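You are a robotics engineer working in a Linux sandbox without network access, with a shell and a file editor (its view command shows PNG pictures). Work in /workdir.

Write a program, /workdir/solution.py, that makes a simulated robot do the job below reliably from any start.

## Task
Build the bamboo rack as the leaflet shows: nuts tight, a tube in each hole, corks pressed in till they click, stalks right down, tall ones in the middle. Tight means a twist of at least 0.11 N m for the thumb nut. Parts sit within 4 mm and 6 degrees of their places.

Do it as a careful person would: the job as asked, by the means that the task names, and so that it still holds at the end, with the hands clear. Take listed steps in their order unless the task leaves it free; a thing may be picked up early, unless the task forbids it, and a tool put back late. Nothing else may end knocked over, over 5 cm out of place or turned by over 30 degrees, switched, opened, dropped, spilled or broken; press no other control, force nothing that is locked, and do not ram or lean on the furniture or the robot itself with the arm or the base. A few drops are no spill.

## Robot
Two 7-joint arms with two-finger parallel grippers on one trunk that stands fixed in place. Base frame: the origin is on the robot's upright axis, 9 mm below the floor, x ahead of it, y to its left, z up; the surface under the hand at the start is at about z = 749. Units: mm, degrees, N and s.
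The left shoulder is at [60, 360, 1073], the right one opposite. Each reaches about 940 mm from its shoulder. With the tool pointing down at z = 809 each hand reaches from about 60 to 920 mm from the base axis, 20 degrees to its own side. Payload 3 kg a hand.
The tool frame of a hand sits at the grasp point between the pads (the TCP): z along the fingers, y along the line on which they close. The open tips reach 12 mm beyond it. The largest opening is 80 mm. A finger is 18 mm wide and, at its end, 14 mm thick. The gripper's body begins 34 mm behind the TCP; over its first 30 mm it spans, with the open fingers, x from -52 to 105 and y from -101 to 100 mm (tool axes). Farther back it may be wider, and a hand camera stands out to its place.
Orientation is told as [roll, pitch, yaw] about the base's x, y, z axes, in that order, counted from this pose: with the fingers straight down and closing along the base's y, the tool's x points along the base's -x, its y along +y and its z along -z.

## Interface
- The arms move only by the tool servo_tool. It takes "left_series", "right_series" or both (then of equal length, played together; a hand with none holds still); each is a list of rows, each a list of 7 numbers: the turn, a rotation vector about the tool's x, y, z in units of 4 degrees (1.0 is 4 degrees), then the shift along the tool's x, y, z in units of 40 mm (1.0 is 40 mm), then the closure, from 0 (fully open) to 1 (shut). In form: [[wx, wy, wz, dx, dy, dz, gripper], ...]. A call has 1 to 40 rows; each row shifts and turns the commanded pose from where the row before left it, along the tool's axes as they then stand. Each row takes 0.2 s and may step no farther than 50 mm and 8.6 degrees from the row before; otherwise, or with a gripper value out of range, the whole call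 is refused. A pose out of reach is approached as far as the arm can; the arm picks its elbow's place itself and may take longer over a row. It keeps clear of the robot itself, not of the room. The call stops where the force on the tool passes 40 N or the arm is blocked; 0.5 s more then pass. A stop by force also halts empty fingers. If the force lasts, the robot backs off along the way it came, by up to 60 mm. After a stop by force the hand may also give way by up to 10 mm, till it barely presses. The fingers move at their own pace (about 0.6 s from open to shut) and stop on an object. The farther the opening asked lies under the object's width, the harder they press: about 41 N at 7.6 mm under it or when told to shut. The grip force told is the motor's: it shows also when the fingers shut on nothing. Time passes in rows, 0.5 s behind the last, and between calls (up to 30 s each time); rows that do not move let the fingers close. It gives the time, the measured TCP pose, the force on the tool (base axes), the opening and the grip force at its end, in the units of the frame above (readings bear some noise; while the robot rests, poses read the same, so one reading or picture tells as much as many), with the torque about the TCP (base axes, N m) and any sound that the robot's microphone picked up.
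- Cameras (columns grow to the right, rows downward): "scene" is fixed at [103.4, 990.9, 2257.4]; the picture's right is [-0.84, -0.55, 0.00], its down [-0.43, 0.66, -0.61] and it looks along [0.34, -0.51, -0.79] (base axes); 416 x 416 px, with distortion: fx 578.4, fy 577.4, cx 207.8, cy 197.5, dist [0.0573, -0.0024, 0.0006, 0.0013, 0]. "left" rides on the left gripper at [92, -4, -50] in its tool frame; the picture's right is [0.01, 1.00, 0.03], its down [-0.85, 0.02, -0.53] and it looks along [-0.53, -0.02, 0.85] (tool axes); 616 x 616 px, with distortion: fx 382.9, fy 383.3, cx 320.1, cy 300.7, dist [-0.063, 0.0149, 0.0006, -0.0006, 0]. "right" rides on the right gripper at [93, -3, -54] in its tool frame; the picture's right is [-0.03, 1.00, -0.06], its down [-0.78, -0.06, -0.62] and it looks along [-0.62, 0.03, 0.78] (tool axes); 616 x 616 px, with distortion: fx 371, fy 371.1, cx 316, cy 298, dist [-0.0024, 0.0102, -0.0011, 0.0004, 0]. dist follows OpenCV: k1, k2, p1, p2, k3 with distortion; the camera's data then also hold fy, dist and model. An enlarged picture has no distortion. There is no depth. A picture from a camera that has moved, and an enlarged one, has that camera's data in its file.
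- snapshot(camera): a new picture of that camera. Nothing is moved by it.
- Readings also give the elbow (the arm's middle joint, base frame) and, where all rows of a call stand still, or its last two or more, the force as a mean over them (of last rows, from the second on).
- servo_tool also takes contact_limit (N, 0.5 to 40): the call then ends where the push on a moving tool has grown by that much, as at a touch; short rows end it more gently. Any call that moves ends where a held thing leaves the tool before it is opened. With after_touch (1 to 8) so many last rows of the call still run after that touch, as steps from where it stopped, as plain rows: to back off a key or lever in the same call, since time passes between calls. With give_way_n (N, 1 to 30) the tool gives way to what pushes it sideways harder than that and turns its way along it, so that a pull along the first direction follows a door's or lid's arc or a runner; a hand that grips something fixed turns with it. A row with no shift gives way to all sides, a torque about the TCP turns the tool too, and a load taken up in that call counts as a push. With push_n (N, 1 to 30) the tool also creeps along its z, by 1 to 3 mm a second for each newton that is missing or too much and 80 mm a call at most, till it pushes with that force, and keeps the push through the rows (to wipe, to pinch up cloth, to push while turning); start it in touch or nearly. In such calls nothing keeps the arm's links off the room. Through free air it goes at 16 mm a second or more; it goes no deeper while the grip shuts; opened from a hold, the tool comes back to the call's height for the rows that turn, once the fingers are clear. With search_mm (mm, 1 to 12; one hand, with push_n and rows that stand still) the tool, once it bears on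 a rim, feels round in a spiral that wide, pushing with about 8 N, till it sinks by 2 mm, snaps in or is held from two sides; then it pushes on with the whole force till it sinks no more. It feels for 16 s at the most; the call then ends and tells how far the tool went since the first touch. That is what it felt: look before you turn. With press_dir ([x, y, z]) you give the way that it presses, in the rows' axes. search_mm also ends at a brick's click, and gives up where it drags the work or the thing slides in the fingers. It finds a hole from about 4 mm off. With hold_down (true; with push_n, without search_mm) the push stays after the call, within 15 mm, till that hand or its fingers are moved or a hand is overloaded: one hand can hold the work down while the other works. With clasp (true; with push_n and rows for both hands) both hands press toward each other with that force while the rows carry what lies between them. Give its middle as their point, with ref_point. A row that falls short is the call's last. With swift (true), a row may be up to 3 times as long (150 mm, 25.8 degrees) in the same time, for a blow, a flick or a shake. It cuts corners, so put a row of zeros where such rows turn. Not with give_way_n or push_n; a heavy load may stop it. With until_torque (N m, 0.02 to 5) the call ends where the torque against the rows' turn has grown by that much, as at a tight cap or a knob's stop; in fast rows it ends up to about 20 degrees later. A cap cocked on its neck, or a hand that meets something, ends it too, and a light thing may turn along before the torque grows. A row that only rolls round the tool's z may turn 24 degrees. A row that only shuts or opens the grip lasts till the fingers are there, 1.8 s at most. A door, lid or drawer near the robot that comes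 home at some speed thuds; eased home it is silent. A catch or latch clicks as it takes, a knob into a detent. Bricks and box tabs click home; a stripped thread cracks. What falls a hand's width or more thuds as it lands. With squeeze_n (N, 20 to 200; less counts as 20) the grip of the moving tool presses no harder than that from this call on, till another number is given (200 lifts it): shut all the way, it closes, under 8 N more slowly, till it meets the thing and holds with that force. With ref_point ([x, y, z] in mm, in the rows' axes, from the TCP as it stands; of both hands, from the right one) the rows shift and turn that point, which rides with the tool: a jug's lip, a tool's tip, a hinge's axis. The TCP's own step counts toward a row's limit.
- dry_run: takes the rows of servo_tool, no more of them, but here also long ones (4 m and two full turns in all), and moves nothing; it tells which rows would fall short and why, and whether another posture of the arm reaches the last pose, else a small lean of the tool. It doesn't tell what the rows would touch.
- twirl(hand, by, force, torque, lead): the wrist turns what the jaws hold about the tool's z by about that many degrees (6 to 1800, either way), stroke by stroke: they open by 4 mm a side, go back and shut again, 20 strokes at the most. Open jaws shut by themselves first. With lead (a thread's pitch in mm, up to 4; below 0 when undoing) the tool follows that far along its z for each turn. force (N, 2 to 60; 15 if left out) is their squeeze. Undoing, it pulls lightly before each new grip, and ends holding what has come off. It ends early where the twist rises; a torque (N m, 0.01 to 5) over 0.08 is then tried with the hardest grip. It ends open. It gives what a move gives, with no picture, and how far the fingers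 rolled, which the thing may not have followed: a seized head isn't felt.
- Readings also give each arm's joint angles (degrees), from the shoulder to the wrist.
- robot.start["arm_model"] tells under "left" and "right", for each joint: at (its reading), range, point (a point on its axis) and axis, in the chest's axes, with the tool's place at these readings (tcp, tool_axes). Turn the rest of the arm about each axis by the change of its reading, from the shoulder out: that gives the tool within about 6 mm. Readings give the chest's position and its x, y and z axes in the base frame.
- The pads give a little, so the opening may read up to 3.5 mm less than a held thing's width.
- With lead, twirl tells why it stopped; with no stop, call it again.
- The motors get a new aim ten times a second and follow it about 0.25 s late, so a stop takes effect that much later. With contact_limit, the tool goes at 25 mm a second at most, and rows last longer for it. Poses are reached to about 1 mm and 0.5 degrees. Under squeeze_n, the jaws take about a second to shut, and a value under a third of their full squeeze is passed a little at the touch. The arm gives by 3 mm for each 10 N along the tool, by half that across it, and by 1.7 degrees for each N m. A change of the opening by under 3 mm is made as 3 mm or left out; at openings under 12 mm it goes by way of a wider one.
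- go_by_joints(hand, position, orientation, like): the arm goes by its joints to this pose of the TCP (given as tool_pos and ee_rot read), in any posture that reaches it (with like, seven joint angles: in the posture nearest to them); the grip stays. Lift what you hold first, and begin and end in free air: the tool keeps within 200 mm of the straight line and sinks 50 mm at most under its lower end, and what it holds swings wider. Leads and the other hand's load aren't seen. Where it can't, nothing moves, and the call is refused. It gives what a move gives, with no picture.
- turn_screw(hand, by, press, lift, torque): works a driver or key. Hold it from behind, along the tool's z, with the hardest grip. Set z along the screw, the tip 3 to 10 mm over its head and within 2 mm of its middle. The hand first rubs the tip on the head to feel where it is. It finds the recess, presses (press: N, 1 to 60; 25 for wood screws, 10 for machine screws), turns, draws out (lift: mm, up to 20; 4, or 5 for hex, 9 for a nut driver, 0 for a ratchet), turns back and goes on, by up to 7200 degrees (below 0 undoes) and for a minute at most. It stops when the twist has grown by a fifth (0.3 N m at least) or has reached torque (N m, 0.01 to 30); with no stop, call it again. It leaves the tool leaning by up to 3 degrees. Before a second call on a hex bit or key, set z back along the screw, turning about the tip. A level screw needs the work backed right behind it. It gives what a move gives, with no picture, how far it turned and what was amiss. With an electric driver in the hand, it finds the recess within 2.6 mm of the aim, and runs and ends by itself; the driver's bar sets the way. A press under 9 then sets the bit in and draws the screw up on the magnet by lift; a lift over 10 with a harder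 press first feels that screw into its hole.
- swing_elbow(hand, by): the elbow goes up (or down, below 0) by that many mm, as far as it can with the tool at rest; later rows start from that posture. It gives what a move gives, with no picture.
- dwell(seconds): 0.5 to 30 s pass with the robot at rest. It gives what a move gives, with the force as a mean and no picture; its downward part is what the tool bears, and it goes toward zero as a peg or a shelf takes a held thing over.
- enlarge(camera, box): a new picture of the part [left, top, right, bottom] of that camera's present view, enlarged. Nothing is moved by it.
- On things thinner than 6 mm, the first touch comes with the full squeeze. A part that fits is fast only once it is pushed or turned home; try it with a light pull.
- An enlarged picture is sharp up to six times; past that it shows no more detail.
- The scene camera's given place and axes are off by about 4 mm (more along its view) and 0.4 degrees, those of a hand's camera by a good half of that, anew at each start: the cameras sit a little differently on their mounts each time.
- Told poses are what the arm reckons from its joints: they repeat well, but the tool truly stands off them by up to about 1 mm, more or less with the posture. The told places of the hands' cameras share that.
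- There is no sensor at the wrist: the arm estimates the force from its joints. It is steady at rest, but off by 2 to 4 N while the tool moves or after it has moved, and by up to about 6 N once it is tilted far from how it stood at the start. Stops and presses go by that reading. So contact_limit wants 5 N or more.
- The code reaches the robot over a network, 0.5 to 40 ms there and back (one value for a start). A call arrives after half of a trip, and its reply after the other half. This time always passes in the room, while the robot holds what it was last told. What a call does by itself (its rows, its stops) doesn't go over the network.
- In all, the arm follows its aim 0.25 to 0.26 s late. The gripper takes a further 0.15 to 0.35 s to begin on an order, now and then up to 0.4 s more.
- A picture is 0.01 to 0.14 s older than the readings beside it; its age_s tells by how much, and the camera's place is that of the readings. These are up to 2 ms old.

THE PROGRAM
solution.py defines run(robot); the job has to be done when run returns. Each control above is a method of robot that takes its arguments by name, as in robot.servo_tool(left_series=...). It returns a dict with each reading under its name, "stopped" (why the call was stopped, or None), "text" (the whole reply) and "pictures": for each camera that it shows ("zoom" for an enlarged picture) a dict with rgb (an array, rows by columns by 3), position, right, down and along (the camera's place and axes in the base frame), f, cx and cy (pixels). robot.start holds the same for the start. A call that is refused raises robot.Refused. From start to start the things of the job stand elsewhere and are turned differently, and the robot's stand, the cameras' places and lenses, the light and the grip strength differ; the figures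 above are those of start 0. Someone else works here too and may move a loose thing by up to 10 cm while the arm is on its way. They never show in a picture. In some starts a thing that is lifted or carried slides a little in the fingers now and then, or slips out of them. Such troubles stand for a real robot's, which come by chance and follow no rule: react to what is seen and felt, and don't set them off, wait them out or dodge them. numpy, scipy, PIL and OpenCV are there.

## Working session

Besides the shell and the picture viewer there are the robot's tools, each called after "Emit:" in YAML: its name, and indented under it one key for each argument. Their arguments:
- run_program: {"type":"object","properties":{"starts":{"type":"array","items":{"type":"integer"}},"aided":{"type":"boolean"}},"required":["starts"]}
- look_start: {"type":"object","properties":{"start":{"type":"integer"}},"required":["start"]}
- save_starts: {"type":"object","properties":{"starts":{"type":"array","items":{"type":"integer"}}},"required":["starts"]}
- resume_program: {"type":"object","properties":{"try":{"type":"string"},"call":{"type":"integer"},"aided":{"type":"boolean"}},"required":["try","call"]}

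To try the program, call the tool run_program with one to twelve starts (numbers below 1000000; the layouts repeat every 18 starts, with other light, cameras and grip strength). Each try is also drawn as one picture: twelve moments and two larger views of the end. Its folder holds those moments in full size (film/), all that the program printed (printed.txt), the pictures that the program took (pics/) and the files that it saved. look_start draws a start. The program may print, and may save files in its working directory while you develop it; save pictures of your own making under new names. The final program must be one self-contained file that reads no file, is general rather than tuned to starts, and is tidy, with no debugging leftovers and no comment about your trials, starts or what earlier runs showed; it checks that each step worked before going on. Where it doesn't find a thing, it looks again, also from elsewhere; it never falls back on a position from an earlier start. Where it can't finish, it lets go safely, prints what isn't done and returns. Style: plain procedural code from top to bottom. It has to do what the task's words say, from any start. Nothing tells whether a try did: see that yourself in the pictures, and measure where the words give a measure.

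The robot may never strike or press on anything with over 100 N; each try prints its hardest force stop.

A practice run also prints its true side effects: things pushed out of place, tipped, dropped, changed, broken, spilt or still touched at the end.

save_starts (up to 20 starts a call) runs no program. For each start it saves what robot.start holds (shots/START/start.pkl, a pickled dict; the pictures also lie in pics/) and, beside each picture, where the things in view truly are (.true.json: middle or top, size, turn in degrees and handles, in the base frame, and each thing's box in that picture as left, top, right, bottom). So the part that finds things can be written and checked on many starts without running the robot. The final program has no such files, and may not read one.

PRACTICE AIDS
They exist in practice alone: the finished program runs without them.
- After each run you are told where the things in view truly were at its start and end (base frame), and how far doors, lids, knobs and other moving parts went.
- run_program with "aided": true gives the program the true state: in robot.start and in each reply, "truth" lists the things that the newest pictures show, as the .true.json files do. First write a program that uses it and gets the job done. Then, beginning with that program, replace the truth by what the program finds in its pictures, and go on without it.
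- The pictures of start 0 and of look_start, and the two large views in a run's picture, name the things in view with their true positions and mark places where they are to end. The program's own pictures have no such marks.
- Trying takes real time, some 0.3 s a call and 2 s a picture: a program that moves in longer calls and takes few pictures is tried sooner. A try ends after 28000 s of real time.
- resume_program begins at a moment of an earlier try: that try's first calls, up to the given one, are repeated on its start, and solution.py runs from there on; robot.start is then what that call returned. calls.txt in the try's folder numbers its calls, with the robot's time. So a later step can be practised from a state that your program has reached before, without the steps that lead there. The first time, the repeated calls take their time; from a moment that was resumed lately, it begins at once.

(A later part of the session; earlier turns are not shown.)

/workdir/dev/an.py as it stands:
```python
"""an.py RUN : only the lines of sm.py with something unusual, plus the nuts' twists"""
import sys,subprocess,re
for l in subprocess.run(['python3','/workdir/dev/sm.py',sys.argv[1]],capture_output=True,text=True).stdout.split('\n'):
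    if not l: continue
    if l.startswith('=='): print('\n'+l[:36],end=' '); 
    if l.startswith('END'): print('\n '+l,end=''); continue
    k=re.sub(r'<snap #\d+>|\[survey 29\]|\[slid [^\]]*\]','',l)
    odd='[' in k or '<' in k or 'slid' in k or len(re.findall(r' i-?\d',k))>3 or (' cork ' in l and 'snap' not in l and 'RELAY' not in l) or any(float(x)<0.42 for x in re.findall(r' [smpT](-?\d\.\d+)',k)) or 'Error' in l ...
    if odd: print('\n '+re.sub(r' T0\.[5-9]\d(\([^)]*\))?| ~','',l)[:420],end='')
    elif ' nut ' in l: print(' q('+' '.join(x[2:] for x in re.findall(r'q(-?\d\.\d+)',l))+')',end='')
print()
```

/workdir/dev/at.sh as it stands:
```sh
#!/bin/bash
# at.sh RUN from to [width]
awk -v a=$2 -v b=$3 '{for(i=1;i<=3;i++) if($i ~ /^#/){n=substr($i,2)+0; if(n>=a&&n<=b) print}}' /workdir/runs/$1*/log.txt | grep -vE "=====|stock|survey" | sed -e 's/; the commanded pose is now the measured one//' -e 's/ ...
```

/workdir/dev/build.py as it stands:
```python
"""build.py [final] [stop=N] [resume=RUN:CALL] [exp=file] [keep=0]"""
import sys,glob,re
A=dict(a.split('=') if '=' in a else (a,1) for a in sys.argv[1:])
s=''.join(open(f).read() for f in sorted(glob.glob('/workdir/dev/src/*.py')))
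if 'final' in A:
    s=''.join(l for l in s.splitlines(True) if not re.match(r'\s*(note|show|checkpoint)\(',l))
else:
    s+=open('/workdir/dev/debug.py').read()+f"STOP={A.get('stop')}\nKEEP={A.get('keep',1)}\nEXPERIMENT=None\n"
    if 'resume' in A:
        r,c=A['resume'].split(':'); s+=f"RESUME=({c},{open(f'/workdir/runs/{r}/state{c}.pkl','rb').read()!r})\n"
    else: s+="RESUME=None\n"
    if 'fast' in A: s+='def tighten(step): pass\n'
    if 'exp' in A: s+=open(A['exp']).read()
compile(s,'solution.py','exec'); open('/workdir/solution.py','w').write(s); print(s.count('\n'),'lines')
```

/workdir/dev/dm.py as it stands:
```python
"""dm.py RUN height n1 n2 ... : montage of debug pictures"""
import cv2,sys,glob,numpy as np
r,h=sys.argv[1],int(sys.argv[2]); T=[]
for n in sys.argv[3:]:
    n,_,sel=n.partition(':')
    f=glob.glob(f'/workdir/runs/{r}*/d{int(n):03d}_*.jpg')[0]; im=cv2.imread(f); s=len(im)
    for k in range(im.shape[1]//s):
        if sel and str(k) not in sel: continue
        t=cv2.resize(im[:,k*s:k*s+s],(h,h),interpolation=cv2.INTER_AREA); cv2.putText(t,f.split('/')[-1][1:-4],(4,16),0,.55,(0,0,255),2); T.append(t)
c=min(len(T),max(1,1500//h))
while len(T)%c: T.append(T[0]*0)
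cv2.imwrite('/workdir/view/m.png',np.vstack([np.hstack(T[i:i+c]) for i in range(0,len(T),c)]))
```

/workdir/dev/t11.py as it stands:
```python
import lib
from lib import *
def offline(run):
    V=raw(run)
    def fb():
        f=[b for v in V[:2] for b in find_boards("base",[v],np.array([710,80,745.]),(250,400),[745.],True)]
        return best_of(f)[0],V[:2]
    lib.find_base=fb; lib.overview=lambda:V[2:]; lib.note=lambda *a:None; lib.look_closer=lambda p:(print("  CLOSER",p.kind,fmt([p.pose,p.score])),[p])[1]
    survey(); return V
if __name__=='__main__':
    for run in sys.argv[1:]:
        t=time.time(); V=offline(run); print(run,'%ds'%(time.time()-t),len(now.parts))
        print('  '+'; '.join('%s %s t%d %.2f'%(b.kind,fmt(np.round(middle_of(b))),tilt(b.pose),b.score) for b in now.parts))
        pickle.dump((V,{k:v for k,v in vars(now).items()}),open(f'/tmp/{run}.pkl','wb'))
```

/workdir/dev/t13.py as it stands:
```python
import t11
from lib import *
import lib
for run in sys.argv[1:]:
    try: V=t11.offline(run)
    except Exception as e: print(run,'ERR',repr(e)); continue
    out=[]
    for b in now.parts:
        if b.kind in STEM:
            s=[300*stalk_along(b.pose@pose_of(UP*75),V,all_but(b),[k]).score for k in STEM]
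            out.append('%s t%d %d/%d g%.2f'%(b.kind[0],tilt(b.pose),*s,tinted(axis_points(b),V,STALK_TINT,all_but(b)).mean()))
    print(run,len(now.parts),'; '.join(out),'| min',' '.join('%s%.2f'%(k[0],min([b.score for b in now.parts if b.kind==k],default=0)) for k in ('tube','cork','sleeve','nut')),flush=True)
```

Emit:
resume_program:
  try: "049_start118"
  call: 473

```text
start 118: the program ran to its end; ended at 1181 s after 40 calls; force stops 0; side effects: none; picture: runs/050_start118/film.png
truly, at the start (base frame, mm): rack base middle [703.0, -41.0, 783.0], turned -139.0 degrees; brass sleeve middle [605.0, 371.0, 763.0], turned -162.0 degrees; brass sleeve middle [872.0, 125.0, 763.0], turned 173.0 degrees; tube rail middle [712.0, 238.0, 761.0], turned -103.0 degrees; glass tube middle [854.0, 358.0, 786.0], turned 94.0 degrees; glass tube middle [885.0, 272.0, 786.0], turned -60.0 degrees; glass tube middle [787.0, 191.0, 794.0], turned 141.0 degrees; glass tube middle [796.0, 104.0, 794.0], turned -148.0 degrees; short bamboo stalk middle [737.0, -274.0, 832.0], turned -139.0 degrees; tall bamboo stalk middle [739.0, -408.0, 847.0], turned -145.0 degrees; tall bamboo stalk middle [721.0, -494.0, 754.0], turned -56.0 degrees; short bamboo stalk middle [745.0, -351.0, 832.0], turned -64.0 degrees; thumb nut middle [550.0, -221.0, 746.0], turned 54.0 degrees; thumb nut middle [585.0, -356.0, 753.0], turned 54.0 degrees; cork middle [676.0, -285.0, 757.0], turned 75.0 degrees; cork middle [633.0, -354.0, 757.0], turned 74.0 degrees
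truly, at the end (base frame, mm): rack base middle [629.0, -90.0, 783.0], turned -135.0 degrees; brass sleeve middle [706.0, -14.0, 783.0], turned 154.0 degrees; brass sleeve middle [552.0, -166.0, 783.0], turned 118.0 degrees; tube rail middle [628.0, -90.0, 811.0], turned 44.0 degrees; glass tube middle [611.0, -106.0, 797.0], turned 89.0 degrees; glass tube middle [577.0, -141.0, 797.0], turned -52.0 degrees; glass tube middle [647.0, -73.0, 797.0], turned -141.0 degrees; glass tube middle [680.0, -40.0, 797.0], turned -176.0 degrees; short bamboo stalk middle [738.0, -274.0, 832.0], turned -139.0 degrees; tall bamboo stalk middle [739.0, -408.0, 847.0], turned -145.0 degrees; tall bamboo stalk middle [724.0, -497.0, 754.0], turned -55.0 degrees; short bamboo stalk middle [745.0, -351.0, 832.0], turned -64.0 degrees; thumb nut middle [551.0, -166.0, 821.0], turned 9.0 degrees; cork middle [577.0, -141.0, 845.0], turned 132.0 degrees; cork middle [647.0, -73.0, 845.0], turned 97.0 degrees; cork middle [680.0, -40.0, 845.0], turned 7.0 degrees
Trying again: the cork would not go in
```

```bash
cd /workdir; grep -H "passed its limit" runs/03[3-9]*/log.txt runs/04*/log.txt runs/05*/log.txt | sed 's/(the readings.*//' | cut -c1-230; echo; grep -h "servo . 16 \[\[contact_limit 14" runs/03[7-9]*/log.txt runs/04*/log.txt | wc -l;  grep -h "contact_limit 14" runs/03[7-9]*/log.txt runs/04*/log.txt | grep stopped | cut -c1-200
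```

```text
runs/040_start97/log.txt:       275 #153 . servo l 2 [[squeeze_n 200]] -> [619.2 343.5 781.9] e[3.8 0.8 11.3] F[1.7 -0.9 5.6] w0.0 stopped in row 2 (left hand): the force on the tool passed its limit at 43 N 
runs/049_start118/log.txt:      1154 #489 . servo r 16 [[contact_limit 14]] -> [582.7 -137.8 862.5] e[4.7 3.4 1.9] F[-0.8 0.2 1.1] w0.0 stopped in row 11 (right hand): the force on the tool passed its limit at 87 N 

204
      1154 #489 . servo r 16 [[contact_limit 14]] -> [582.7 -137.8 862.5] e[4.7 3.4 1.9] F[-0.8 0.2 1.1] w0.0 stopped in row 11 (right hand): the force on the tool passed its limit at 87 N (the readin
```

```bash
cd /workdir/dev; python3 t13.py 049_start126 049_start122 2>&1 | tail; python3 build.py final; python3 lint.py; python3 build.py; cp -r src /workdir/src_051
```

```text
049_start126 17 s t0 241/191 g0.99; t t89 230/258 g0.98; t t89 236/280 g0.97; s t83 232/199 g0.99 | min t0.61 c0.84 s0.97 n0.88
049_start122 17 s t0 227/182 g1.00; s t0 181/127 g0.87; t t89 212/246 g0.97; t t87 227/273 g0.97 | min t0.56 c0.88 s0.97 n0.87
2248 lines
unused ['run'] dups []
build unused set() undefined {'setback'}
blank runs [] def spacing [] long 0
2342 lines
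```

Emit:
run_program:
  starts: [130,131,132,133,134,135,136,137,138,139,140,141]

```text
start 130: the program ran to its end; ended at 1694 s after 726 calls; force stops 0; side effects: none; picture: runs/051_start130/film.png
truly, at the start (base frame, mm): rack base middle [701.0, 97.0, 776.0], turned 151.0 degrees; brass sleeve middle [570.0, 253.0, 756.0], turned -124.0 degrees; brass sleeve middle [736.0, 347.0, 763.0], turned -30.0 degrees; tube rail middle [701.0, 414.0, 753.0], turned 84.0 degrees; glass tube middle [791.0, 575.0, 745.0], turned 1.0 degrees; glass tube middle [860.0, 429.0, 779.0], turned -23.0 degrees; glass tube middle [783.0, 370.0, 787.0], turned -161.0 degrees; glass tube middle [817.0, 206.0, 745.0], turned 0.0 degrees; short bamboo stalk middle [826.0, -69.0, 746.0], turned 119.0 degrees; tall bamboo stalk middle [786.0, -143.0, 750.0], turned -123.0 degrees; tall bamboo stalk middle [843.0, -298.0, 746.0], turned -30.0 degrees; short bamboo stalk middle [748.0, -186.0, 750.0], turned 65.0 degrees; thumb nut middle [580.0, -77.0, 738.0], turned 169.0 degrees; thumb nut middle [627.0, -209.0, 746.0], turned -129.0 degrees; cork middle [656.0, -72.0, 742.0], turned 12.0 degrees; cork middle [703.0, -183.0, 749.0], turned -92.0 degrees
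truly, at the end (base frame, mm): rack base middle [635.0, 63.0, 776.0], turned 95.0 degrees; brass sleeve middle [625.0, 172.0, 776.0], turned -159.0 degrees; brass sleeve middle [645.0, -47.0, 776.0], turned -95.0 degrees; tube rail middle [635.0, 62.0, 804.0], turned -85.0 degrees; glass tube middle [638.0, 37.0, 790.0], turned -9.0 degrees; glass tube middle [632.0, 86.0, 790.0], turned -70.0 degrees; glass tube middle [629.0, 136.0, 790.0], turned 158.0 degrees; glass tube middle [642.0, -11.0, 790.0], turned 51.0 degrees; short bamboo stalk middle [643.0, -12.0, 834.0], turned -162.0 degrees; tall bamboo stalk middle [638.0, 36.0, 850.0], turned -97.0 degrees; tall bamboo stalk middle [632.0, 86.0, 850.0], turned -163.0 degrees; short bamboo stalk middle [628.0, 135.0, 834.0], turned -22.0 degrees; thumb nut middle [625.0, 173.0, 814.0], turned -42.0 degrees; thumb nut middle [645.0, -47.0, 814.0], turned 41.0 degrees; cork middle [642.0, -11.0, 839.0], turned 118.0 degrees; cork middle [638.0, 37.0, 839.0], turned -107.0 degrees
Trying again: the sleeve slipped out
Trying again: no cork can be taken
Trying again: the cork would not go in
The rack is built.

start 131: the program ran to its end; ended at 1816 s after 752 calls; force stops 0; side effects: none; picture: runs/051_start131/film.png
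truly, at the start (base frame, mm): rack base middle [743.0, 208.0, 781.0], turned -62.0 degrees; brass sleeve middle [708.0, 503.0, 768.0], turned 7.0 degrees; brass sleeve middle [540.0, 405.0, 768.0], turned 169.0 degrees; tube rail middle [650.0, 494.0, 759.0], turned -92.0 degrees; glass tube middle [859.0, 593.0, 750.0], turned 87.0 degrees; glass tube middle [735.0, 519.0, 792.0], turned 61.0 degrees; glass tube middle [819.0, 537.0, 784.0], turned 44.0 degrees; glass tube middle [831.0, 475.0, 784.0], turned 1.0 degrees; short bamboo stalk middle [846.0, -54.0, 752.0], turned -151.0 degrees; tall bamboo stalk middle [831.0, -127.0, 846.0], turned 31.0 degrees; tall bamboo stalk middle [828.0, -243.0, 846.0], turned 62.0 degrees; short bamboo stalk middle [811.0, -195.0, 830.0], turned -112.0 degrees; thumb nut middle [685.0, -35.0, 751.0], turned -138.0 degrees; thumb nut middle [675.0, -181.0, 751.0], turned 30.0 degrees; cork middle [775.0, -50.0, 755.0], turned 95.0 degrees; cork middle [772.0, -102.0, 755.0], turned 60.0 degrees
truly, at the end (base frame, mm): rack base middle [767.0, 218.0, 781.0], turned -79.0 degrees; brass sleeve middle [788.0, 111.0, 781.0], turned -135.0 degrees; brass sleeve middle [745.0, 325.0, 781.0], turned 131.0 degrees; tube rail middle [767.0, 218.0, 809.0], turned -79.0 degrees; glass tube middle [931.0, 590.0, 751.0], turned 87.0 degrees; glass tube middle [752.0, 289.0, 795.0], turned 9.0 degrees; glass tube middle [762.0, 241.0, 795.0], turned 8.0 degrees; glass tube middle [771.0, 195.0, 795.0], turned -40.0 degrees; short bamboo stalk middle [849.0, -52.0, 752.0], turned -152.0 degrees; tall bamboo stalk middle [831.0, -127.0, 846.0], turned 31.0 degrees; tall bamboo stalk middle [827.0, -242.0, 846.0], turned 62.0 degrees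; short bamboo stalk middle [811.0, -195.0, 830.0], turned -112.0 degrees; thumb nut middle [745.0, 325.0, 819.0], turned -159.0 degrees; thumb nut middle [788.0, 112.0, 819.0], turned 2.0 degrees; cork middle [775.0, -50.0, 755.0], turned 95.0 degrees; cork middle [772.0, -102.0, 755.0], turned 60.0 degrees
Trying again: the tube slipped out
Trying again: the tube is not where it was
Trying again: no tube can be taken
Trying again: no tube can be taken
Trying again: no tube can be taken
Trying again: no tube can be taken
Trying again: no tube can be taken
Trying again: no tube can be taken
Trying again: no tube can be taken
Trying again: no tube can be taken
Not done: 1 x tube not in its place; 4 x cork not in its place; 2 x short stalk not in its place; 2 x tall stalk not in its place

start 132: the program ran to its end; ended at 1495 s after 613 calls; force stops 0; side effects: none; picture: runs/051_start132/film.png
truly, at the start (base frame, mm): rack base middle [717.0, -61.0, 778.0], turned 21.0 degrees; brass sleeve middle [600.0, 94.0, 756.0], turned 40.0 degrees; brass sleeve middle [586.0, 225.0, 764.0], turned 32.0 degrees; tube rail middle [701.0, 250.0, 754.0], turned -96.0 degrees; glass tube middle [868.0, 381.0, 781.0], turned -170.0 degrees; glass tube middle [794.0, 271.0, 789.0], turned -88.0 degrees; glass tube middle [832.0, 210.0, 789.0], turned 162.0 degrees; glass tube middle [877.0, 99.0, 781.0], turned -38.0 degrees; short bamboo stalk middle [791.0, -225.0, 746.0], turned 160.0 degrees; tall bamboo stalk middle [772.0, -367.0, 847.0], turned 121.0 degrees; tall bamboo stalk middle [832.0, -501.0, 742.0], turned 94.0 degrees; short bamboo stalk middle [809.0, -313.0, 830.0], turned 71.0 degrees; thumb nut middle [623.0, -277.0, 746.0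], turned -119.0 degrees; thumb nut middle [593.0, -348.0, 746.0], turned 128.0 degrees; cork middle [739.0, -227.0, 750.0], turned 42.0 degrees; cork middle [688.0, -312.0, 750.0], turned 155.0 degrees
truly, at the end (base frame, mm): rack base middle [652.0, -43.0, 778.0], turned 79.0 degrees; brass sleeve middle [631.0, -158.0, 778.0], turned 18.0 degrees; brass sleeve middle [674.0, 71.0, 778.0], turned 9.0 degrees; tube rail middle [653.0, -43.0, 807.0], turned -101.0 degrees; glass tube middle [647.0, -68.0, 793.0], turned 131.0 degrees; glass tube middle [666.0, 34.0, 793.0], turned -141.0 degrees; glass tube middle [658.0, -17.0, 793.0], turned 125.0 degrees; glass tube middle [637.0, -119.0, 793.0], turned -13.0 degrees; short bamboo stalk middle [638.0, -119.0, 839.0], turned -152.0 degrees; tall bamboo stalk middle [657.0, -17.0, 856.0], turned 161.0 degrees; tall bamboo stalk middle [647.0, -67.0, 856.0], turned 126.0 degrees; short bamboo stalk middle [667.0, 34.0, 839.0], turned -110.0 degrees; thumb nut middle [630.0, -158.0, 818.0], turned 6.0 degrees; thumb nut middle [674.0, 71.0, 818.0], turned -61.0 degrees; cork middle [647.0, -68.0, 844.0], turned 52.0 degrees; cork middle [658.0, -17.0, 844.0], turned -171.0 degrees
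The rack is built.

start 133: the program ran to its end; ended at 1407 s after 582 calls; force stops 0; side effects: none; picture: runs/051_start133/film.png
truly, at the start (base frame, mm): rack base middle [630.0, 61.0, 789.0], turned 83.0 degrees; brass sleeve middle [783.0, 239.0, 767.0], turned -77.0 degrees; brass sleeve middle [602.0, 253.0, 775.0], turned 22.0 degrees; tube rail middle [610.0, 360.0, 765.0], turned -70.0 degrees; glass tube middle [750.0, 522.0, 792.0], turned 111.0 degrees; glass tube middle [698.0, 431.0, 800.0], turned -30.0 degrees; glass tube middle [763.0, 398.0, 800.0], turned 48.0 degrees; glass tube middle [776.0, 304.0, 800.0], turned 140.0 degrees; short bamboo stalk middle [803.0, -217.0, 841.0], turned 119.0 degrees; tall bamboo stalk middle [825.0, -164.0, 858.0], turned 38.0 degrees; tall bamboo stalk middle [920.0, -343.0, 754.0], turned 156.0 degrees; short bamboo stalk middle [843.0, -248.0, 841.0], turned 166.0 degrees; thumb nut middle [602.0, -159.0, 752.0], turned -88.0 degrees; thumb nut middle [644.0, -314.0, 757.0], turned -179.0 degrees; cork middle [687.0, -140.0, 761.0], turned -88.0 degrees; cork middle [756.0, -192.0, 761.0], turned -25.0 degrees
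truly, at the end (base frame, mm): rack base middle [616.0, 44.0, 789.0], turned 102.0 degrees; brass sleeve middle [641.0, -70.0, 789.0], turned -76.0 degrees; brass sleeve middle [592.0, 158.0, 789.0], turned 33.0 degrees; tube rail middle [616.0, 44.0, 819.0], turned -78.0 degrees; glass tube middle [622.0, 18.0, 804.0], turned 61.0 degrees; glass tube middle [600.0, 122.0, 804.0], turned -68.0 degrees; glass tube middle [611.0, 70.0, 804.0], turned 17.0 degrees; glass tube middle [632.0, -33.0, 804.0], turned 118.0 degrees; short bamboo stalk middle [632.0, -33.0, 850.0], turned 168.0 degrees; tall bamboo stalk middle [611.0, 71.0, 867.0], turned -151.0 degrees; tall bamboo stalk middle [622.0, 18.0, 867.0], turned 177.0 degrees; short bamboo stalk middle [601.0, 121.0, 850.0], turned 96.0 degrees; thumb nut middle [641.0, -70.0, 830.0], turned 18.0 degrees; thumb nut middle [591.0, 159.0, 830.0], turned -2.0 degrees; cork middle [611.0, 70.0, 856.0], turned -117.0 degrees; cork middle [632.0, -33.0, 856.0], turned 15.0 degrees
The rack is built.

start 134: the program ran to its end; ended at 1441 s after 548 calls; force stops 0; side effects: none; picture: runs/051_start134/film.png
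truly, at the start (base frame, mm): rack base middle [717.0, 173.0, 780.0], turned -156.0 degrees; brass sleeve middle [570.0, 407.0, 767.0], turned 74.0 degrees; brass sleeve middle [541.0, 345.0, 759.0], turned -15.0 degrees; tube rail middle [673.0, 438.0, 756.0], turned -80.0 degrees; glass tube middle [779.0, 564.0, 791.0], turned 130.0 degrees; glass tube middle [717.0, 476.0, 791.0], turned -65.0 degrees; glass tube middle [813.0, 446.0, 791.0], turned 108.0 degrees; glass tube middle [831.0, 362.0, 791.0], turned 11.0 degrees; short bamboo stalk middle [797.0, -37.0, 750.0], turned -52.0 degrees; tall bamboo stalk middle [780.0, -162.0, 753.0], turned -87.0 degrees; tall bamboo stalk middle [811.0, -188.0, 847.0], turned -9.0 degrees; short bamboo stalk middle [817.0, -234.0, 830.0], turned 77.0 degrees; thumb nut middle [600.0, -99.0, 741.0], turned -60.0 degrees; thumb nut middle [660.0, -254.0, 749.0], turned 9.0 degrees; cork middle [705.0, -26.0, 745.0], turned -142.0 degrees; cork middle [731.0, -122.0, 753.0], turned -22.0 degrees
truly, at the end (base frame, mm): rack base middle [707.0, 171.0, 780.0], turned -145.0 degrees; brass sleeve middle [615.0, 107.0, 780.0], turned 36.0 degrees; brass sleeve middle [800.0, 236.0, 780.0], turned -18.0 degrees; tube rail middle [707.0, 172.0, 809.0], turned 35.0 degrees; glass tube middle [727.0, 186.0, 795.0], turned 104.0 degrees; glass tube middle [768.0, 215.0, 795.0], turned -87.0 degrees; glass tube middle [685.0, 158.0, 795.0], turned 82.0 degrees; glass tube middle [646.0, 129.0, 795.0], turned 0.0 degrees; short bamboo stalk middle [768.0, 215.0, 839.0], turned 2.0 degrees; tall bamboo stalk middle [727.0, 187.0, 856.0], turned 158.0 degrees; tall bamboo stalk middle [686.0, 158.0, 856.0], turned 141.0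 degrees; short bamboo stalk middle [646.0, 129.0, 839.0], turned 97.0 degrees; thumb nut middle [800.0, 236.0, 819.0], turned -80.0 degrees; thumb nut middle [614.0, 107.0, 819.0], turned 35.0 degrees; cork middle [768.0, 215.0, 845.0], turned -123.0 degrees; cork middle [727.0, 186.0, 845.0], turned 40.0 degrees
The rack is built.

start 135: the program ran to its end; ended at 1539 s after 610 calls; force stops 0; side effects: none; picture: runs/051_start135/film.png
truly, at the start (base frame, mm): rack base middle [713.0, -29.0, 794.0], turned 161.0 degrees; brass sleeve middle [856.0, 253.0, 781.0], turned 119.0 degrees; brass sleeve middle [647.0, 355.0, 781.0], turned 14.0 degrees; tube rail middle [734.0, 328.0, 771.0], turned -89.0 degrees; glass tube middle [859.0, 430.0, 805.0], turned -131.0 degrees; glass tube middle [855.0, 348.0, 805.0], turned -34.0 degrees; glass tube middle [793.0, 322.0, 805.0], turned -164.0 degrees; glass tube middle [867.0, 216.0, 805.0], turned -62.0 degrees; short bamboo stalk middle [781.0, -250.0, 845.0], turned 116.0 degrees; tall bamboo stalk middle [755.0, -288.0, 768.0], turned -162.0 degrees; tall bamboo stalk middle [820.0, -429.0, 764.0], turned 82.0 degrees; short bamboo stalk middle [803.0, -344.0, 845.0], turned 56.0 degrees; thumb nut middle [623.0, -316.0, 763.0], turned -85.0 degrees; thumb nut middle [565.0, -376.0, 755.0], turned -14.0 degrees; cork middle [659.0, -249.0, 767.0], turned 1.0 degrees; cork middle [649.0, -354.0, 767.0], turned 162.0 degrees
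truly, at the end (base frame, mm): rack base middle [642.0, -7.0, 794.0], turned 96.0 degrees; brass sleeve middle [653.0, -120.0, 795.0], turned 4.0 degrees; tube rail middle [642.0, -8.0, 823.0], turned 96.0 degrees; glass tube middle [650.0, -83.0, 809.0], turned 176.0 degrees; glass tube middle [644.0, -33.0, 809.0], turned -76.0 degrees; glass tube middle [640.0, 17.0, 809.0], turned 153.0 degrees; glass tube middle [635.0, 67.0, 809.0], turned -89.0 degrees; short bamboo stalk middle [649.0, -83.0, 853.0], turned 146.0 degrees; tall bamboo stalk middle [644.0, -33.0, 870.0], turned 90.0 degrees; tall bamboo stalk middle [641.0, 17.0, 870.0], turned 122.0 degrees; short bamboo stalk middle [634.0, 66.0, 853.0], turned -34.0 degrees; thumb nut middle [654.0, -120.0, 834.0], turned 33.0 degrees; thumb nut middle [631.0, 105.0, 834.0], turned 96.0 degrees; cork middle [644.0, -33.0, 859.0], turned 27.0 degrees; cork middle [635.0, 67.0, 859.0], turned -161.0 degrees; cork middle [650.0, -83.0, 859.0], turned 164.0 degrees
The rack is built.

start 136: the program did not end by itself; ended at 68 s after 46 calls; force stops 0; side effects: none; picture: runs/051_start136/film.png
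truly, at the start (base frame, mm): rack base middle [703.0, -41.0, 783.0], turned -139.0 degrees; brass sleeve middle [605.0, 371.0, 763.0], turned -162.0 degrees; brass sleeve middle [872.0, 125.0, 763.0], turned 173.0 degrees; tube rail middle [712.0, 238.0, 761.0], turned -103.0 degrees; glass tube middle [854.0, 358.0, 786.0], turned 94.0 degrees; glass tube middle [885.0, 272.0, 786.0], turned -60.0 degrees; glass tube middle [787.0, 191.0, 794.0], turned 141.0 degrees; glass tube middle [796.0, 104.0, 794.0], turned -148.0 degrees; short bamboo stalk middle [737.0, -274.0, 832.0], turned -139.0 degrees; tall bamboo stalk middle [739.0, -408.0, 847.0], turned -145.0 degrees; tall bamboo stalk middle [721.0, -494.0, 754.0], turned -56.0 degrees; short bamboo stalk middle [745.0, -351.0, 832.0], turned -64.0 degrees; thumb nut middle [550.0, -221.0, 746.0], turned 54.0 degrees; thumb nut middle [585.0, -356.0, 753.0], turned 54.0 degrees; cork middle [676.0, -285.0, 757.0], turned 75.0 degrees; cork middle [633.0, -354.0, 757.0], turned 74.0 degrees
truly, at the end (base frame, mm): rack base middle [703.0, -41.0, 783.0], turned -139.0 degrees; brass sleeve middle [605.0, 371.0, 763.0], turned -162.0 degrees; brass sleeve middle [872.0, 125.0, 763.0], turned 173.0 degrees; tube rail middle [712.0, 238.0, 761.0], turned -103.0 degrees; glass tube middle [854.0, 358.0, 786.0], turned 94.0 degrees; glass tube middle [885.0, 272.0, 786.0], turned -60.0 degrees; glass tube middle [787.0, 191.0, 794.0], turned 141.0 degrees; glass tube middle [796.0, 104.0, 794.0], turned -148.0 degrees; short bamboo stalk middle [737.0, -274.0, 832.0], turned -139.0 degrees; tall bamboo stalk middle [739.0, -408.0, 847.0], turned -145.0 degrees; tall bamboo stalk middle [721.0, -494.0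, 754.0], turned -56.0 degrees; short bamboo stalk middle [745.0, -351.0, 832.0], turned -64.0 degrees; thumb nut middle [550.0, -221.0, 746.0], turned 54.0 degrees; thumb nut middle [585.0, -356.0, 753.0], turned 54.0 degrees; cork middle [676.0, -285.0, 757.0], turned 75.0 degrees; cork middle [633.0, -354.0, 757.0], turned 74.0 degrees

start 137: the program ran to its end; ended at 1415 s after 586 calls; force stops 0; side effects: none; picture: runs/051_start137/film.png
truly, at the start (base frame, mm): rack base middle [770.0, 41.0, 785.0], turned 33.0 degrees; brass sleeve middle [589.0, 306.0, 763.0], turned -115.0 degrees; brass sleeve middle [819.0, 256.0, 771.0], turned 164.0 degrees; tube rail middle [725.0, 304.0, 761.0], turned 104.0 degrees; glass tube middle [821.0, 438.0, 796.0], turned 68.0 degrees; glass tube middle [855.0, 353.0, 796.0], turned -62.0 degrees; glass tube middle [886.0, 290.0, 796.0], turned 59.0 degrees; glass tube middle [894.0, 228.0, 796.0], turned -176.0 degrees; short bamboo stalk middle [835.0, -145.0, 755.0], turned -55.0 degrees; tall bamboo stalk middle [848.0, -234.0, 853.0], turned 34.0 degrees; tall bamboo stalk middle [864.0, -400.0, 754.0], turned 26.0 degrees; short bamboo stalk middle [868.0, -287.0, 836.0], turned -95.0 degrees; thumb nut middle [684.0, -180.0, 753.0], turned -104.0 degrees; thumb nut middle [672.0, -258.0, 753.0], turned -57.0 degrees; cork middle [728.0, -133.0, 757.0], turned -63.0 degrees; cork middle [710.0, -271.0, 757.0], turned 26.0 degrees
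truly, at the end (base frame, mm): rack base middle [703.0, 11.0, 785.0], turned 51.0 degrees; brass sleeve middle [630.0, -79.0, 785.0], turned 116.0 degrees; tube rail middle [703.0, 10.0, 814.0], turned -129.0 degrees; glass tube middle [752.0, 70.0, 800.0], turned 64.0 degrees; glass tube middle [719.0, 30.0, 800.0], turned -54.0 degrees; glass tube middle [686.0, -10.0, 800.0], turned 66.0 degrees; glass tube middle [654.0, -50.0, 800.0], turned 98.0 degrees; short bamboo stalk middle [654.0, -50.0, 845.0], turned -138.0 degrees; tall bamboo stalk middle [719.0, 30.0, 862.0], turned 73.0 degrees; tall bamboo stalk middle [686.0, -10.0, 862.0], turned 73.0 degrees; short bamboo stalk middle [752.0, 70.0, 845.0], turned -64.0 degrees; thumb nut middle [776.0, 100.0, 825.0], turned 18.0 degrees; thumb nut middle [630.0, -79.0, 825.0], turned 62.0 degrees; cork middle [654.0, -50.0, 851.0], turned -129.0 degrees; cork middle [752.0, 70.0, 851.0], turned 54.0 degrees; cork middle [719.0, 30.0, 851.0], turned -153.0 degrees
Trying again: the cork would not go in
Trying again: the tall stalk would not go in
The rack is built.

start 138: the program ran to its end; ended at 1520 s after 607 calls; force stops 0; side effects: none; picture: runs/051_start138/film.png
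truly, at the start (base frame, mm): rack base middle [698.0, -84.0, 779.0], turned 14.0 degrees; brass sleeve middle [861.0, 158.0, 757.0], turned -50.0 degrees; brass sleeve middle [832.0, 301.0, 765.0], turned 21.0 degrees; tube rail middle [700.0, 252.0, 755.0], turned 89.0 degrees; glass tube middle [776.0, 369.0, 790.0], turned 107.0 degrees; glass tube middle [814.0, 237.0, 790.0], turned 23.0 degrees; glass tube middle [774.0, 210.0, 790.0], turned 42.0 degrees; glass tube middle [774.0, 113.0, 790.0], turned 3.0 degrees; short bamboo stalk middle [795.0, -214.0, 831.0], turned 87.0 degrees; tall bamboo stalk middle [812.0, -260.0, 848.0], turned -98.0 degrees; tall bamboo stalk middle [866.0, -435.0, 748.0], turned -24.0 degrees; short bamboo stalk middle [799.0, -341.0, 831.0], turned -144.0 degrees; thumb nut middle [616.0, -291.0, 747.0], turned -50.0 degrees; thumb nut middle [634.0, -405.0, 747.0], turned 93.0 degrees; cork middle [705.0, -241.0, 751.0], turned 66.0 degrees; cork middle [699.0, -314.0, 751.0], turned -23.0 degrees
truly, at the end (base frame, mm): rack base middle [654.0, -42.0, 779.0], turned 84.0 degrees; brass sleeve middle [641.0, -158.0, 779.0], turned -92.0 degrees; brass sleeve middle [667.0, 74.0, 779.0], turned 82.0 degrees; tube rail middle [654.0, -42.0, 809.0], turned 84.0 degrees; glass tube middle [657.0, -16.0, 794.0], turned 55.0 degrees; glass tube middle [662.0, 35.0, 794.0], turned -18.0 degrees; glass tube middle [650.0, -68.0, 794.0], turned 7.0 degrees; glass tube middle [646.0, -120.0, 794.0], turned -24.0 degrees; short bamboo stalk middle [645.0, -120.0, 840.0], turned 128.0 degrees; tall bamboo stalk middle [656.0, -16.0, 857.0], turned -49.0 degrees; tall bamboo stalk middle [650.0, -68.0, 857.0], turned 158.0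 degrees; short bamboo stalk middle [662.0, 36.0, 840.0], turned 125.0 degrees; thumb nut middle [667.0, 74.0, 820.0], turned -102.0 degrees; thumb nut middle [642.0, -158.0, 820.0], turned 35.0 degrees; cork middle [657.0, -16.0, 846.0], turned 100.0 degrees; cork middle [662.0, 35.0, 846.0], turned 7.0 degrees
Trying again: the cork is not where it was
The rack is built.

start 139: the program ran to its end; ended at 1626 s after 692 calls; force stops 0; side effects: none; picture: runs/051_start139/film.png
truly, at the start (base frame, mm): rack base middle [754.0, -42.0, 778.0], turned -58.0 degrees; brass sleeve middle [695.0, 401.0, 765.0], turned -18.0 degrees; brass sleeve middle [639.0, 384.0, 765.0], turned -58.0 degrees; tube rail middle [729.0, 305.0, 755.0], turned -100.0 degrees; glass tube middle [877.0, 384.0, 789.0], turned -32.0 degrees; glass tube middle [818.0, 320.0, 789.0], turned 140.0 degrees; glass tube middle [808.0, 262.0, 789.0], turned -68.0 degrees; glass tube middle [761.0, 184.0, 789.0], turned 170.0 degrees; short bamboo stalk middle [777.0, -206.0, 748.0], turned -103.0 degrees; tall bamboo stalk middle [821.0, -314.0, 749.0], turned -129.0 degrees; tall bamboo stalk middle [800.0, -465.0, 747.0], turned 129.0 degrees; short bamboo stalk middle [751.0, -405.0, 749.0], turned -1.0 degrees; thumb nut middle [594.0, -244.0, 748.0], turned 95.0 degrees; thumb nut middle [598.0, -348.0, 748.0], turned 112.0 degrees; cork middle [654.0, -295.0, 751.0], turned 13.0 degrees; cork middle [716.0, -320.0, 751.0], turned -71.0 degrees
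truly, at the end (base frame, mm): rack base middle [611.0, -11.0, 778.0], turned -111.0 degrees; brass sleeve middle [571.0, -115.0, 778.0], turned -84.0 degrees; brass sleeve middle [651.0, 92.0, 778.0], turned -103.0 degrees; tube rail middle [611.0, -12.0, 806.0], turned -111.0 degrees; glass tube middle [583.0, -80.0, 793.0], turned -114.0 degrees; glass tube middle [602.0, -34.0, 793.0], turned 80.0 degrees; glass tube middle [619.0, 11.0, 793.0], turned -156.0 degrees; glass tube middle [637.0, 57.0, 793.0], turned 114.0 degrees; short bamboo stalk middle [638.0, 57.0, 836.0], turned 138.0 degrees; tall bamboo stalk middle [602.0, -34.0, 853.0], turned 48.0 degrees; tall bamboo stalk middle [619.0, 11.0, 853.0], turned -160.0 degrees; short bamboo stalk middle [584.0, -80.0, 836.0], turned -109.0 degrees; thumb nut middle [571.0, -115.0, 817.0], turned -28.0 degrees; thumb nut middle [651.0, 93.0, 817.0], turned 1.0 degrees; cork middle [637.0, 57.0, 842.0], turned 44.0 degrees; cork middle [583.0, -80.0, 842.0], turned -37.0 degrees
The rack is built.

start 140: the program ran to its end; ended at 1595 s after 585 calls; force stops 0; side effects: none; picture: runs/051_start140/film.png
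truly, at the start (base frame, mm): rack base middle [665.0, 19.0, 782.0], turned 145.0 degrees; brass sleeve middle [821.0, 210.0, 761.0], turned -77.0 degrees; brass sleeve middle [604.0, 170.0, 769.0], turned 85.0 degrees; tube rail middle [661.0, 290.0, 759.0], turned -88.0 degrees; glass tube middle [800.0, 456.0, 785.0], turned -144.0 degrees; glass tube middle [789.0, 341.0, 793.0], turned -16.0 degrees; glass tube middle [748.0, 264.0, 793.0], turned -151.0 degrees; glass tube middle [751.0, 204.0, 793.0], turned -178.0 degrees; short bamboo stalk middle [815.0, -181.0, 832.0], turned -67.0 degrees; tall bamboo stalk middle [860.0, -230.0, 756.0], turned -172.0 degrees; tall bamboo stalk middle [891.0, -367.0, 752.0], turned 112.0 degrees; short bamboo stalk middle [834.0, -273.0, 832.0], turned 4.0 degrees; thumb nut middle [619.0, -205.0, 751.0], turned 24.0 degrees; thumb nut middle [697.0, -335.0, 751.0], turned -2.0 degrees; cork middle [759.0, -138.0, 748.0], turned 93.0 degrees; cork middle [752.0, -244.0, 755.0], turned 68.0 degrees
truly, at the end (base frame, mm): rack base middle [644.0, -3.0, 782.0], turned 100.0 degrees; brass sleeve middle [665.0, -113.0, 782.0], turned -114.0 degrees; brass sleeve middle [624.0, 107.0, 782.0], turned 85.0 degrees; tube rail middle [644.0, -3.0, 810.0], turned -80.0 degrees; glass tube middle [656.0, -76.0, 797.0], turned 172.0 degrees; glass tube middle [648.0, -28.0, 797.0], turned -42.0 degrees; glass tube middle [640.0, 21.0, 797.0], turned -175.0 degrees; glass tube middle [632.0, 71.0, 797.0], turned 174.0 degrees; short bamboo stalk middle [656.0, -76.0, 841.0], turned -27.0 degrees; tall bamboo stalk middle [648.0, -29.0, 857.0], turned 79.0 degrees; tall bamboo stalk middle [640.0, 20.0, 857.0], turned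 121.0 degrees; short bamboo stalk middle [631.0, 70.0, 841.0], turned -76.0 degrees; thumb nut middle [624.0, 107.0, 821.0], turned 174.0 degrees; thumb nut middle [664.0, -112.0, 821.0], turned 164.0 degrees; cork middle [648.0, -28.0, 846.0], turned 127.0 degrees; cork middle [640.0, 21.0, 846.0], turned 118.0 degrees
The rack is built.

start 141: the program ran to its end; ended at 1689 s after 713 calls; force stops 0; side effects: none; picture: runs/051_start141/film.png
truly, at the start (base frame, mm): rack base middle [752.0, 315.0, 782.0], turned 15.0 degrees; brass sleeve middle [496.0, 671.0, 769.0], turned 94.0 degrees; brass sleeve middle [532.0, 599.0, 769.0], turned -101.0 degrees; tube rail middle [629.0, 578.0, 759.0], turned 102.0 degrees; glass tube middle [663.0, 691.0, 793.0], turned -113.0 degrees; glass tube middle [752.0, 663.0, 793.0], turned -179.0 degrees; glass tube middle [678.0, 585.0, 793.0], turned -125.0 degrees; glass tube middle [801.0, 566.0, 785.0], turned 132.0 degrees; short bamboo stalk middle [804.0, 92.0, 752.0], turned 127.0 degrees; tall bamboo stalk middle [848.0, 33.0, 849.0], turned -129.0 degrees; tall bamboo stalk middle [888.0, -155.0, 752.0], turned 4.0 degrees; short bamboo stalk middle [852.0, -52.0, 833.0], turned -24.0 degrees; thumb nut middle [666.0, 32.0, 751.0], turned 97.0 degrees; thumb nut middle [675.0, -40.0, 751.0], turned 145.0 degrees; cork middle [743.0, 105.0, 747.0], turned 88.0 degrees; cork middle [727.0, -2.0, 755.0], turned -13.0 degrees
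truly, at the end (base frame, mm): rack base middle [699.0, 338.0, 782.0], turned 30.0 degrees; brass sleeve middle [602.0, 282.0, 782.0], turned -177.0 degrees; brass sleeve middle [797.0, 394.0, 782.0], turned -143.0 degrees; tube rail middle [700.0, 338.0, 811.0], turned 30.0 degrees; glass tube middle [720.0, 350.0, 797.0], turned -135.0 degrees; glass tube middle [678.0, 325.0, 797.0], turned 163.0 degrees; glass tube middle [764.0, 374.0, 797.0], turned -134.0 degrees; glass tube middle [634.0, 299.0, 797.0], turned 105.0 degrees; short bamboo stalk middle [634.0, 298.0, 841.0], turned 74.0 degrees; tall bamboo stalk middle [719.0, 351.0, 858.0], turned -119.0 degrees; tall bamboo stalk middle [677.0, 326.0, 858.0], turned 142.0 degrees; short bamboo stalk middle [765.0, 375.0, 841.0], turned -95.0 degrees; thumb nut middle [797.0, 394.0, 821.0], turned 77.0 degrees; thumb nut middle [602.0, 281.0, 821.0], turned 128.0 degrees; cork middle [764.0, 374.0, 847.0], turned 112.0 degrees; cork middle [720.0, 350.0, 847.0], turned 23.0 degrees
Trying again: the sleeve slipped out
Trying again: the cork would not go in
Trying again: the tall stalk slipped out
The rack is built.
```

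```bash
cd /workdir; ls -la runs/051_start136 | head -20; cat runs/051_start136/printed.txt; tail -3 runs/051_start136/log.txt | cut -c1-200; tail -2 runs/051_start136/calls.txt; free -m; dmesg 2>/dev/null | tail -8; cat /sys/fs/cgroup/memory.events 2>/dev/null
```

```text
total 1448
drwxr-xr-x   4 agent agent    4096 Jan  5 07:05 .
drwxr-xr-x 162 agent agent    4096 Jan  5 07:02 ..
-rw-r--r--   1 agent agent     923 Jan  1  1970 calls.txt
drwxr-xr-x   2 agent agent    4096 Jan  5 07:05 film
-rw-r--r--   1 agent agent 1323575 Jan  1  1970 film.png
-rw-r--r--   1 agent agent      59 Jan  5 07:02 log.txt
drwxr-xr-x   2 agent agent    4096 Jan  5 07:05 pics
-rw-r--r--   1 agent agent       0 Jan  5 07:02 printed.txt
-rw-r--r--   1 agent agent  122742 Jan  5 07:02 solution.py
-rw-r--r--   1 agent agent    6466 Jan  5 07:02 state0.pkl
   0     0 #0 ===== [[sleeve -112.5 21] [sleeve 112.5 21]]
45 67.5 s servo_tool
46 67.5 s snapshot
               total        used        free      shared  buff/cache   available
Mem:            3984         406        3076          13         765        3578
Swap:              0           0           0
```

```bash
cd /workdir/dev; python3 an.py 051 2>&1 | cut -c1-260 | grep -v "^ END" | head -70
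```

```text
== 051_start130 [survey 29] s0.84 [s 
 #56 sleeve L l0 h41 s0.87 [: the held thing left the tool; the commanded pose is now the measured #65] [SETBACK the sleeve slipped out #65] [rack 0.8 <[658.2 #105] p0.14/-0.1 p0.03/0.6 [stock 17]  q(13 18 14 12 13 17) q(08 14 01 24)
 #497 cork R l0 h21 s0.91 m0.53/0.60/0.55 i1.4 <snap #519> p0.85/0.4 [SETBACK no cork can be taken #524] [rack 0.78 <[635.9 #564] p0.21/1.6 [stock 5] 
 #564 cork R l45 h24 s0.83 m0.69/0.60/0.53 i4.2#585 [SETBACK the cork would not go in #586] m0.53/0.60/0.47 m0.53/0.65/0.50 i0.5#610 <snap #615> p0.84/0.2 
== 051_start131 [survey 29]   q(12 16 16) q(07 11 20 12 14 27)
 #284 tube L l0 h84 s0.66 [: the held thing left the tool; the commanded pose is now the measured #291] [SETBACK the tube slipped out #291] [rack 0.85 <[767 #331] p0.09/-1.9 p0.07/-1.7 p0.08/-0.6 [stock 11] 
 #367 tube L l-110 h45 RELAY s0.19(8,4) [SETBACK the tube is not where it was #370] [rack 0.81 <[767 #412] p0.06/-1.6 [stock 9] [SETBACK no tube can be taken #412] [rack 0.8 <[766.9 #454] p0.06/-1.1 [stock 9] [SETBACK no tube can be taken #454] [rack 0.8 <[767
== 051_start132 [survey 29] s0.86 [s 
 #98 rail L l0 h7 s0.94 m0.45/0.46/0.51(slid [3.06, -0.84, 0.81, 0.29, -0.04, -0.09]) i9.8#120 i0.8#122 p0.69/0.3  q(06 12 18 30) q(.04 15 23 13 08 02 .08 .04 19)
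== 051_start133 ~ [survey 29] s0.93   q(17 09 21) q(05 23 24)
== 051_start134 [survey 29] s0.90 [s  q(09 14 21 16) q(00 11 20)
== 051_start135 [survey 29] s0.93 [s  q(05 01 09 12 16 14 13 15 09 .02 .05 20) q(08 16 27)
 #555 short stalk R l75 h120 s0.74 m0.70/0.45/0.75(slid [1.5, 1.34, 2.97, -0.15, 1.22, -0.6]) i0.6 p0.67/0.3 
== 051_start136  
== 051_start137 [survey 29] s0.89 [s  q(.02 01 05 .01 07 08 07 16 14) q(.03 15 27)
 #362 cork R l-15 h23 s0.89 m0.62/0.54/0.42 i6.8#382 [SETBACK the cork would not go in #383] m0.52/0.54/0.45 i1.1#395 <snap #401> p0.81/0.5 
 #534 tall stalk R l90 h124 s0.78(-3,-2) m0.74/0.57/0.81 i104.2#549 [SETBACK the tall stalk would not go in #550] m0.74/0.60/0.80 i-0.6#557 p0.60/-1.0 
== 051_start138 [survey 29] s0.91 [s  q(01 02 09 19 18) q(16 11 25)
 #357 cork R l0 h21 s0.13(5,3) [SETBACK the cork is not where it was #362] [rack 0.83 <[654.3 #400] p0.24/2.1 p0.26/-0.4 p0.29/-0.0 p0.24/-1.1 [stock 8] 
== 051_start139 [survey 29] s0.92 [s  q(10 11 13 06 02 07 11 08 08 00 07 09 04 05 11 05 06 09 13 08 .03 19 15) q(10 .02 28)
== 051_start140 [survey 29] s0.88 [s  q(13 18 14 22) q(16 18)
 #435 cork R l45 h24 s0.88 m0.39/0.52/0.32 i1.3 <snap #458> p0.76/0.6 
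== 051_start141 [survey 29] s0.92 [s 
 #75 sleeve L l0 h42 s0.86 [: the held thing left the tool; the commanded pose is now the measured #82] [SETBACK the sleeve slipped out #82] [rack 0.88 <[721.9 #122] p0.16/-1.4 [stock 16]  q(08 12 13 14 17 14) q(14 17 27)
 #511 cork L l0 h21 s0.91 m0.68/0.68/0.58 i3.4#531 [SETBACK the cork would not go in #532] m0.56/0.70/0.64 i1.0#544 <snap #549> p0.79/0.1 
 #635 tall stalk R l-75 h122 RELAY s0.69(-2,2) [d): the held thing left the tool; the commanded pose is now the measur #643] [SETBACK the tall stalk slipped out #643] [rack 0.74 <[699.7 #685] p-0.02/89.8 [stock 1] 
```

```bash
cd /workdir/dev; grep -v " \. " ../runs/051_start131/log.txt | grep " stock \[\| survey \|plan tube" | head -7 | sed 's/\[\(short\|tall\) stalk[^>]*> [0-9.]*\]//g; s/\[\(cork\|nut\|sleeve\|tube holder\|stalk holder\)[^>]*> [0-9.]*\]//g' | cut -c1-700; bash at.sh 051_start131 284 292 | cut -c1-200; grep "pic .* \(pick\|stock\)" ../runs/051_start131/log.txt | sed -n 7,13p
```

```text
 397    64 #46 survey 0.97 737.5 [[leaflet <[939.7 368.9 821.6] z[0.49 0.1 0.87] x11> 0] [mat <[664.3 492.5 736.8] z[0 0 1] x-92> 0.82]     [mat <[765.5 -154.7 737.7] z[0 0 1] x-91> 0.75]     [rail <[650.3 493 753.5] z[0 0 1] x-92> 0.92]     [tube <[812.9 593.5 747.4] z[1 -0.06 0.02] x118> 0.62] [tube <[830.6 475.2 738.2] z[0 -0.01 1] x0> 0.6] [tube <[734.4 518.4 744] z[0.01 0 1] x0> 0.59] [tube <[817.4 535.5 739.6] z[0 0.01 1] x0> 0.56]         [base <[743.6 207.2 737.3] z[0 0 1] x117> 0.86]]
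1404   816 #265 plan tube left lean 0 [0 0 84.3] pick <[735 518.5 828.3] z[-0.01 0 -1] x-170> 40 7.7 put <[752.2 289.6 833.1] z[0 0 -1] x139> 40 7.96 True
1447   857 #284 plan tube left lean 0 [0 0 84.3] pick <[817.1 536.2 823.9] z[0 -0.01 -1] x-169> 40 8.66 put <[762.6 241.3 833.2] z[0 0 -1] x149> 40 8.02 True
1523   938 #331 stock [    [tube <[812.6 593.8 747.4] z[1 -0.06 0.02] x117> 0.62] [tube <[830.5 475.4 738] z[0 -0.01 1] x0> 0.58]     [tube <[819.1 535.9 738.4] z[-0.01 0.01 1] x0> 0.67]]
1527   938 #331 plan tube left lean 0 [0 0 84.3] pick <[818.2 536.8 822.8] z[0.01 -0.01 -1] x-169> 40 10.1 put <[762.2 241.1 833.3] z[0 0 -1] x149> 40 8.55 True
1575   987 #350 plan tube left lean 0 [0 0 84.3] pick <[830.7 474.6 822.3] z[0 0.01 -1] x-169> 40 8.58 put <[771.7 194.2 833.5] z[0 0 -1] x149> 40 8.17 True
1679  1018 #367 plan tube left lean -110 [-6.15 0 45.3] pick <[857.7 591.2 754.6] z[0.33 -0.14 -0.93] x156> 50.7 13.8 put <[620 50 756.5] z[0 -0.34 -0.94] x90> 40 14.7 False
#284 registered True 0.84 [0 0]
#284 in place [tube 75 12] 0.73 [-0.69 -0.17 -0.62 -0.3 0.02 0]
#284 pic 28 check
#284 plan tube left lean 0 [0 0 84.3] pick <[817.1 536.2 823.9] z[0 -0.01 -1] x-169> 40 8.66 put <[762.6 241.3 833.2] z[0 0 -1] x149> 40 8.02 True
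#285  l 8 [] -> [817.5 536.9 879.2] e[0.5 0.2 0.3] F[-0.8 -1.2 0.5] w39.7 
#286  l 4 [] -> [817.3 537.2 878.4] e[0.3 0.5 -0.5] F[-1.3 -2.2 2.4] w39.7 
#287 sighted tube 0.66 [0.14 0.7 -0.08 0 -0 0]
#287 pic 29 pick
#288  l 2 [] -> [817.3 537.3 858] e[0.1 0.1 -0.8] F[-1.7 -2 1.8] w39.7 
#289  l 10 [[CL 8]] -> [817.4 537.1 823.5] e[0.1 0.2 -0.3] F[-0.1 0.1 0.9] w39.7 
#290  l 2 [[squeeze_n 200]] -> [817.4 537.1 823.6] e[0.1 0.1 -0.1] F[-0.1 0.1 1] w25.9 
#291  l 5 [] -> [817.3 536.4 871.6] e[-0.1 -0.7 0] F[-0.2 0.4 -0.9] w0.0 st 5: the held thing left the tool
#291 SETBACK the tube slipped out
#292  l 16 [] -> [380 520.3 1149.7] e[0 0.3 -0.3] F[0.6 -1.2 0.1] w0.0 
1452   863 #287 pic 29 pick
1523   938 #331 pic 33 stock
1537   956 #334 pic 34 pick
1580   993 #353 pic 37 pick
1698  1053 #370 pic 40 pick
1763  1127 #412 pic 42 stock
1835  1210 #454 pic 44 stock
```

```bash
cd /workdir/dev; cat t26.py; python3 t26.py 051_start131:412:tube; python3 dm.py 051_start131 400 40 42
```

```text
exec(open('lib.py').read())
def explain(run,n,kind):
    state(run,n); seats=open_seats(); P=[p for p in now.parts if p.kind==kind]; part=P[-1]
    now.parts=[p for p in now.parts if p.kind!=kind]+[part]
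    print(run,n,fmt(part.pose))
    for hand in HANDS:
        S=stances(hand,part,grips(kind)+end_grips(kind)); R=[(int(s.way.lean),round(s.way.width),round(float(easiest(s,obstacles(part)).cost),1)) for s in S]
        print(' ',hand,'stances',len(S),'ok',[r for r in R if r[2]<np.inf])
    t=time.time(); p=plan_step(seats); print('  plan',p and fmt([p.pick.body.kind,p.hand,p.grip.lean,p.grip.width,p.pick.pose,p.put.body.pose,p.put.pose]),'%ds'%(time.time()-t),flush=True)
    if not p: d=plan_drag([part]); print('  drag',d and fmt([d.hand,d.pose,d.pull,d.cost]))
if __name__=='__main__':
    for a in sys.argv[1:]:
        run,k,kind=a.split(':'); explain(run,int(k),kind)Traceback (most recent call last):
  File "/workdir/dev/t26.py", line 13, in <module>
    run,k,kind=a.split(':'); explain(run,int(k),kind)
                             ~~~~~~~^^^^^^^^^^^^^^^^^
  File "/workdir/dev/t26.py", line 3, in explain
    state(run,n); seats=open_seats(); P=[p for p in now.parts if p.kind==kind]; part=P[-1]
                                                                                     ~^^^^
IndexError: list index out of range
```

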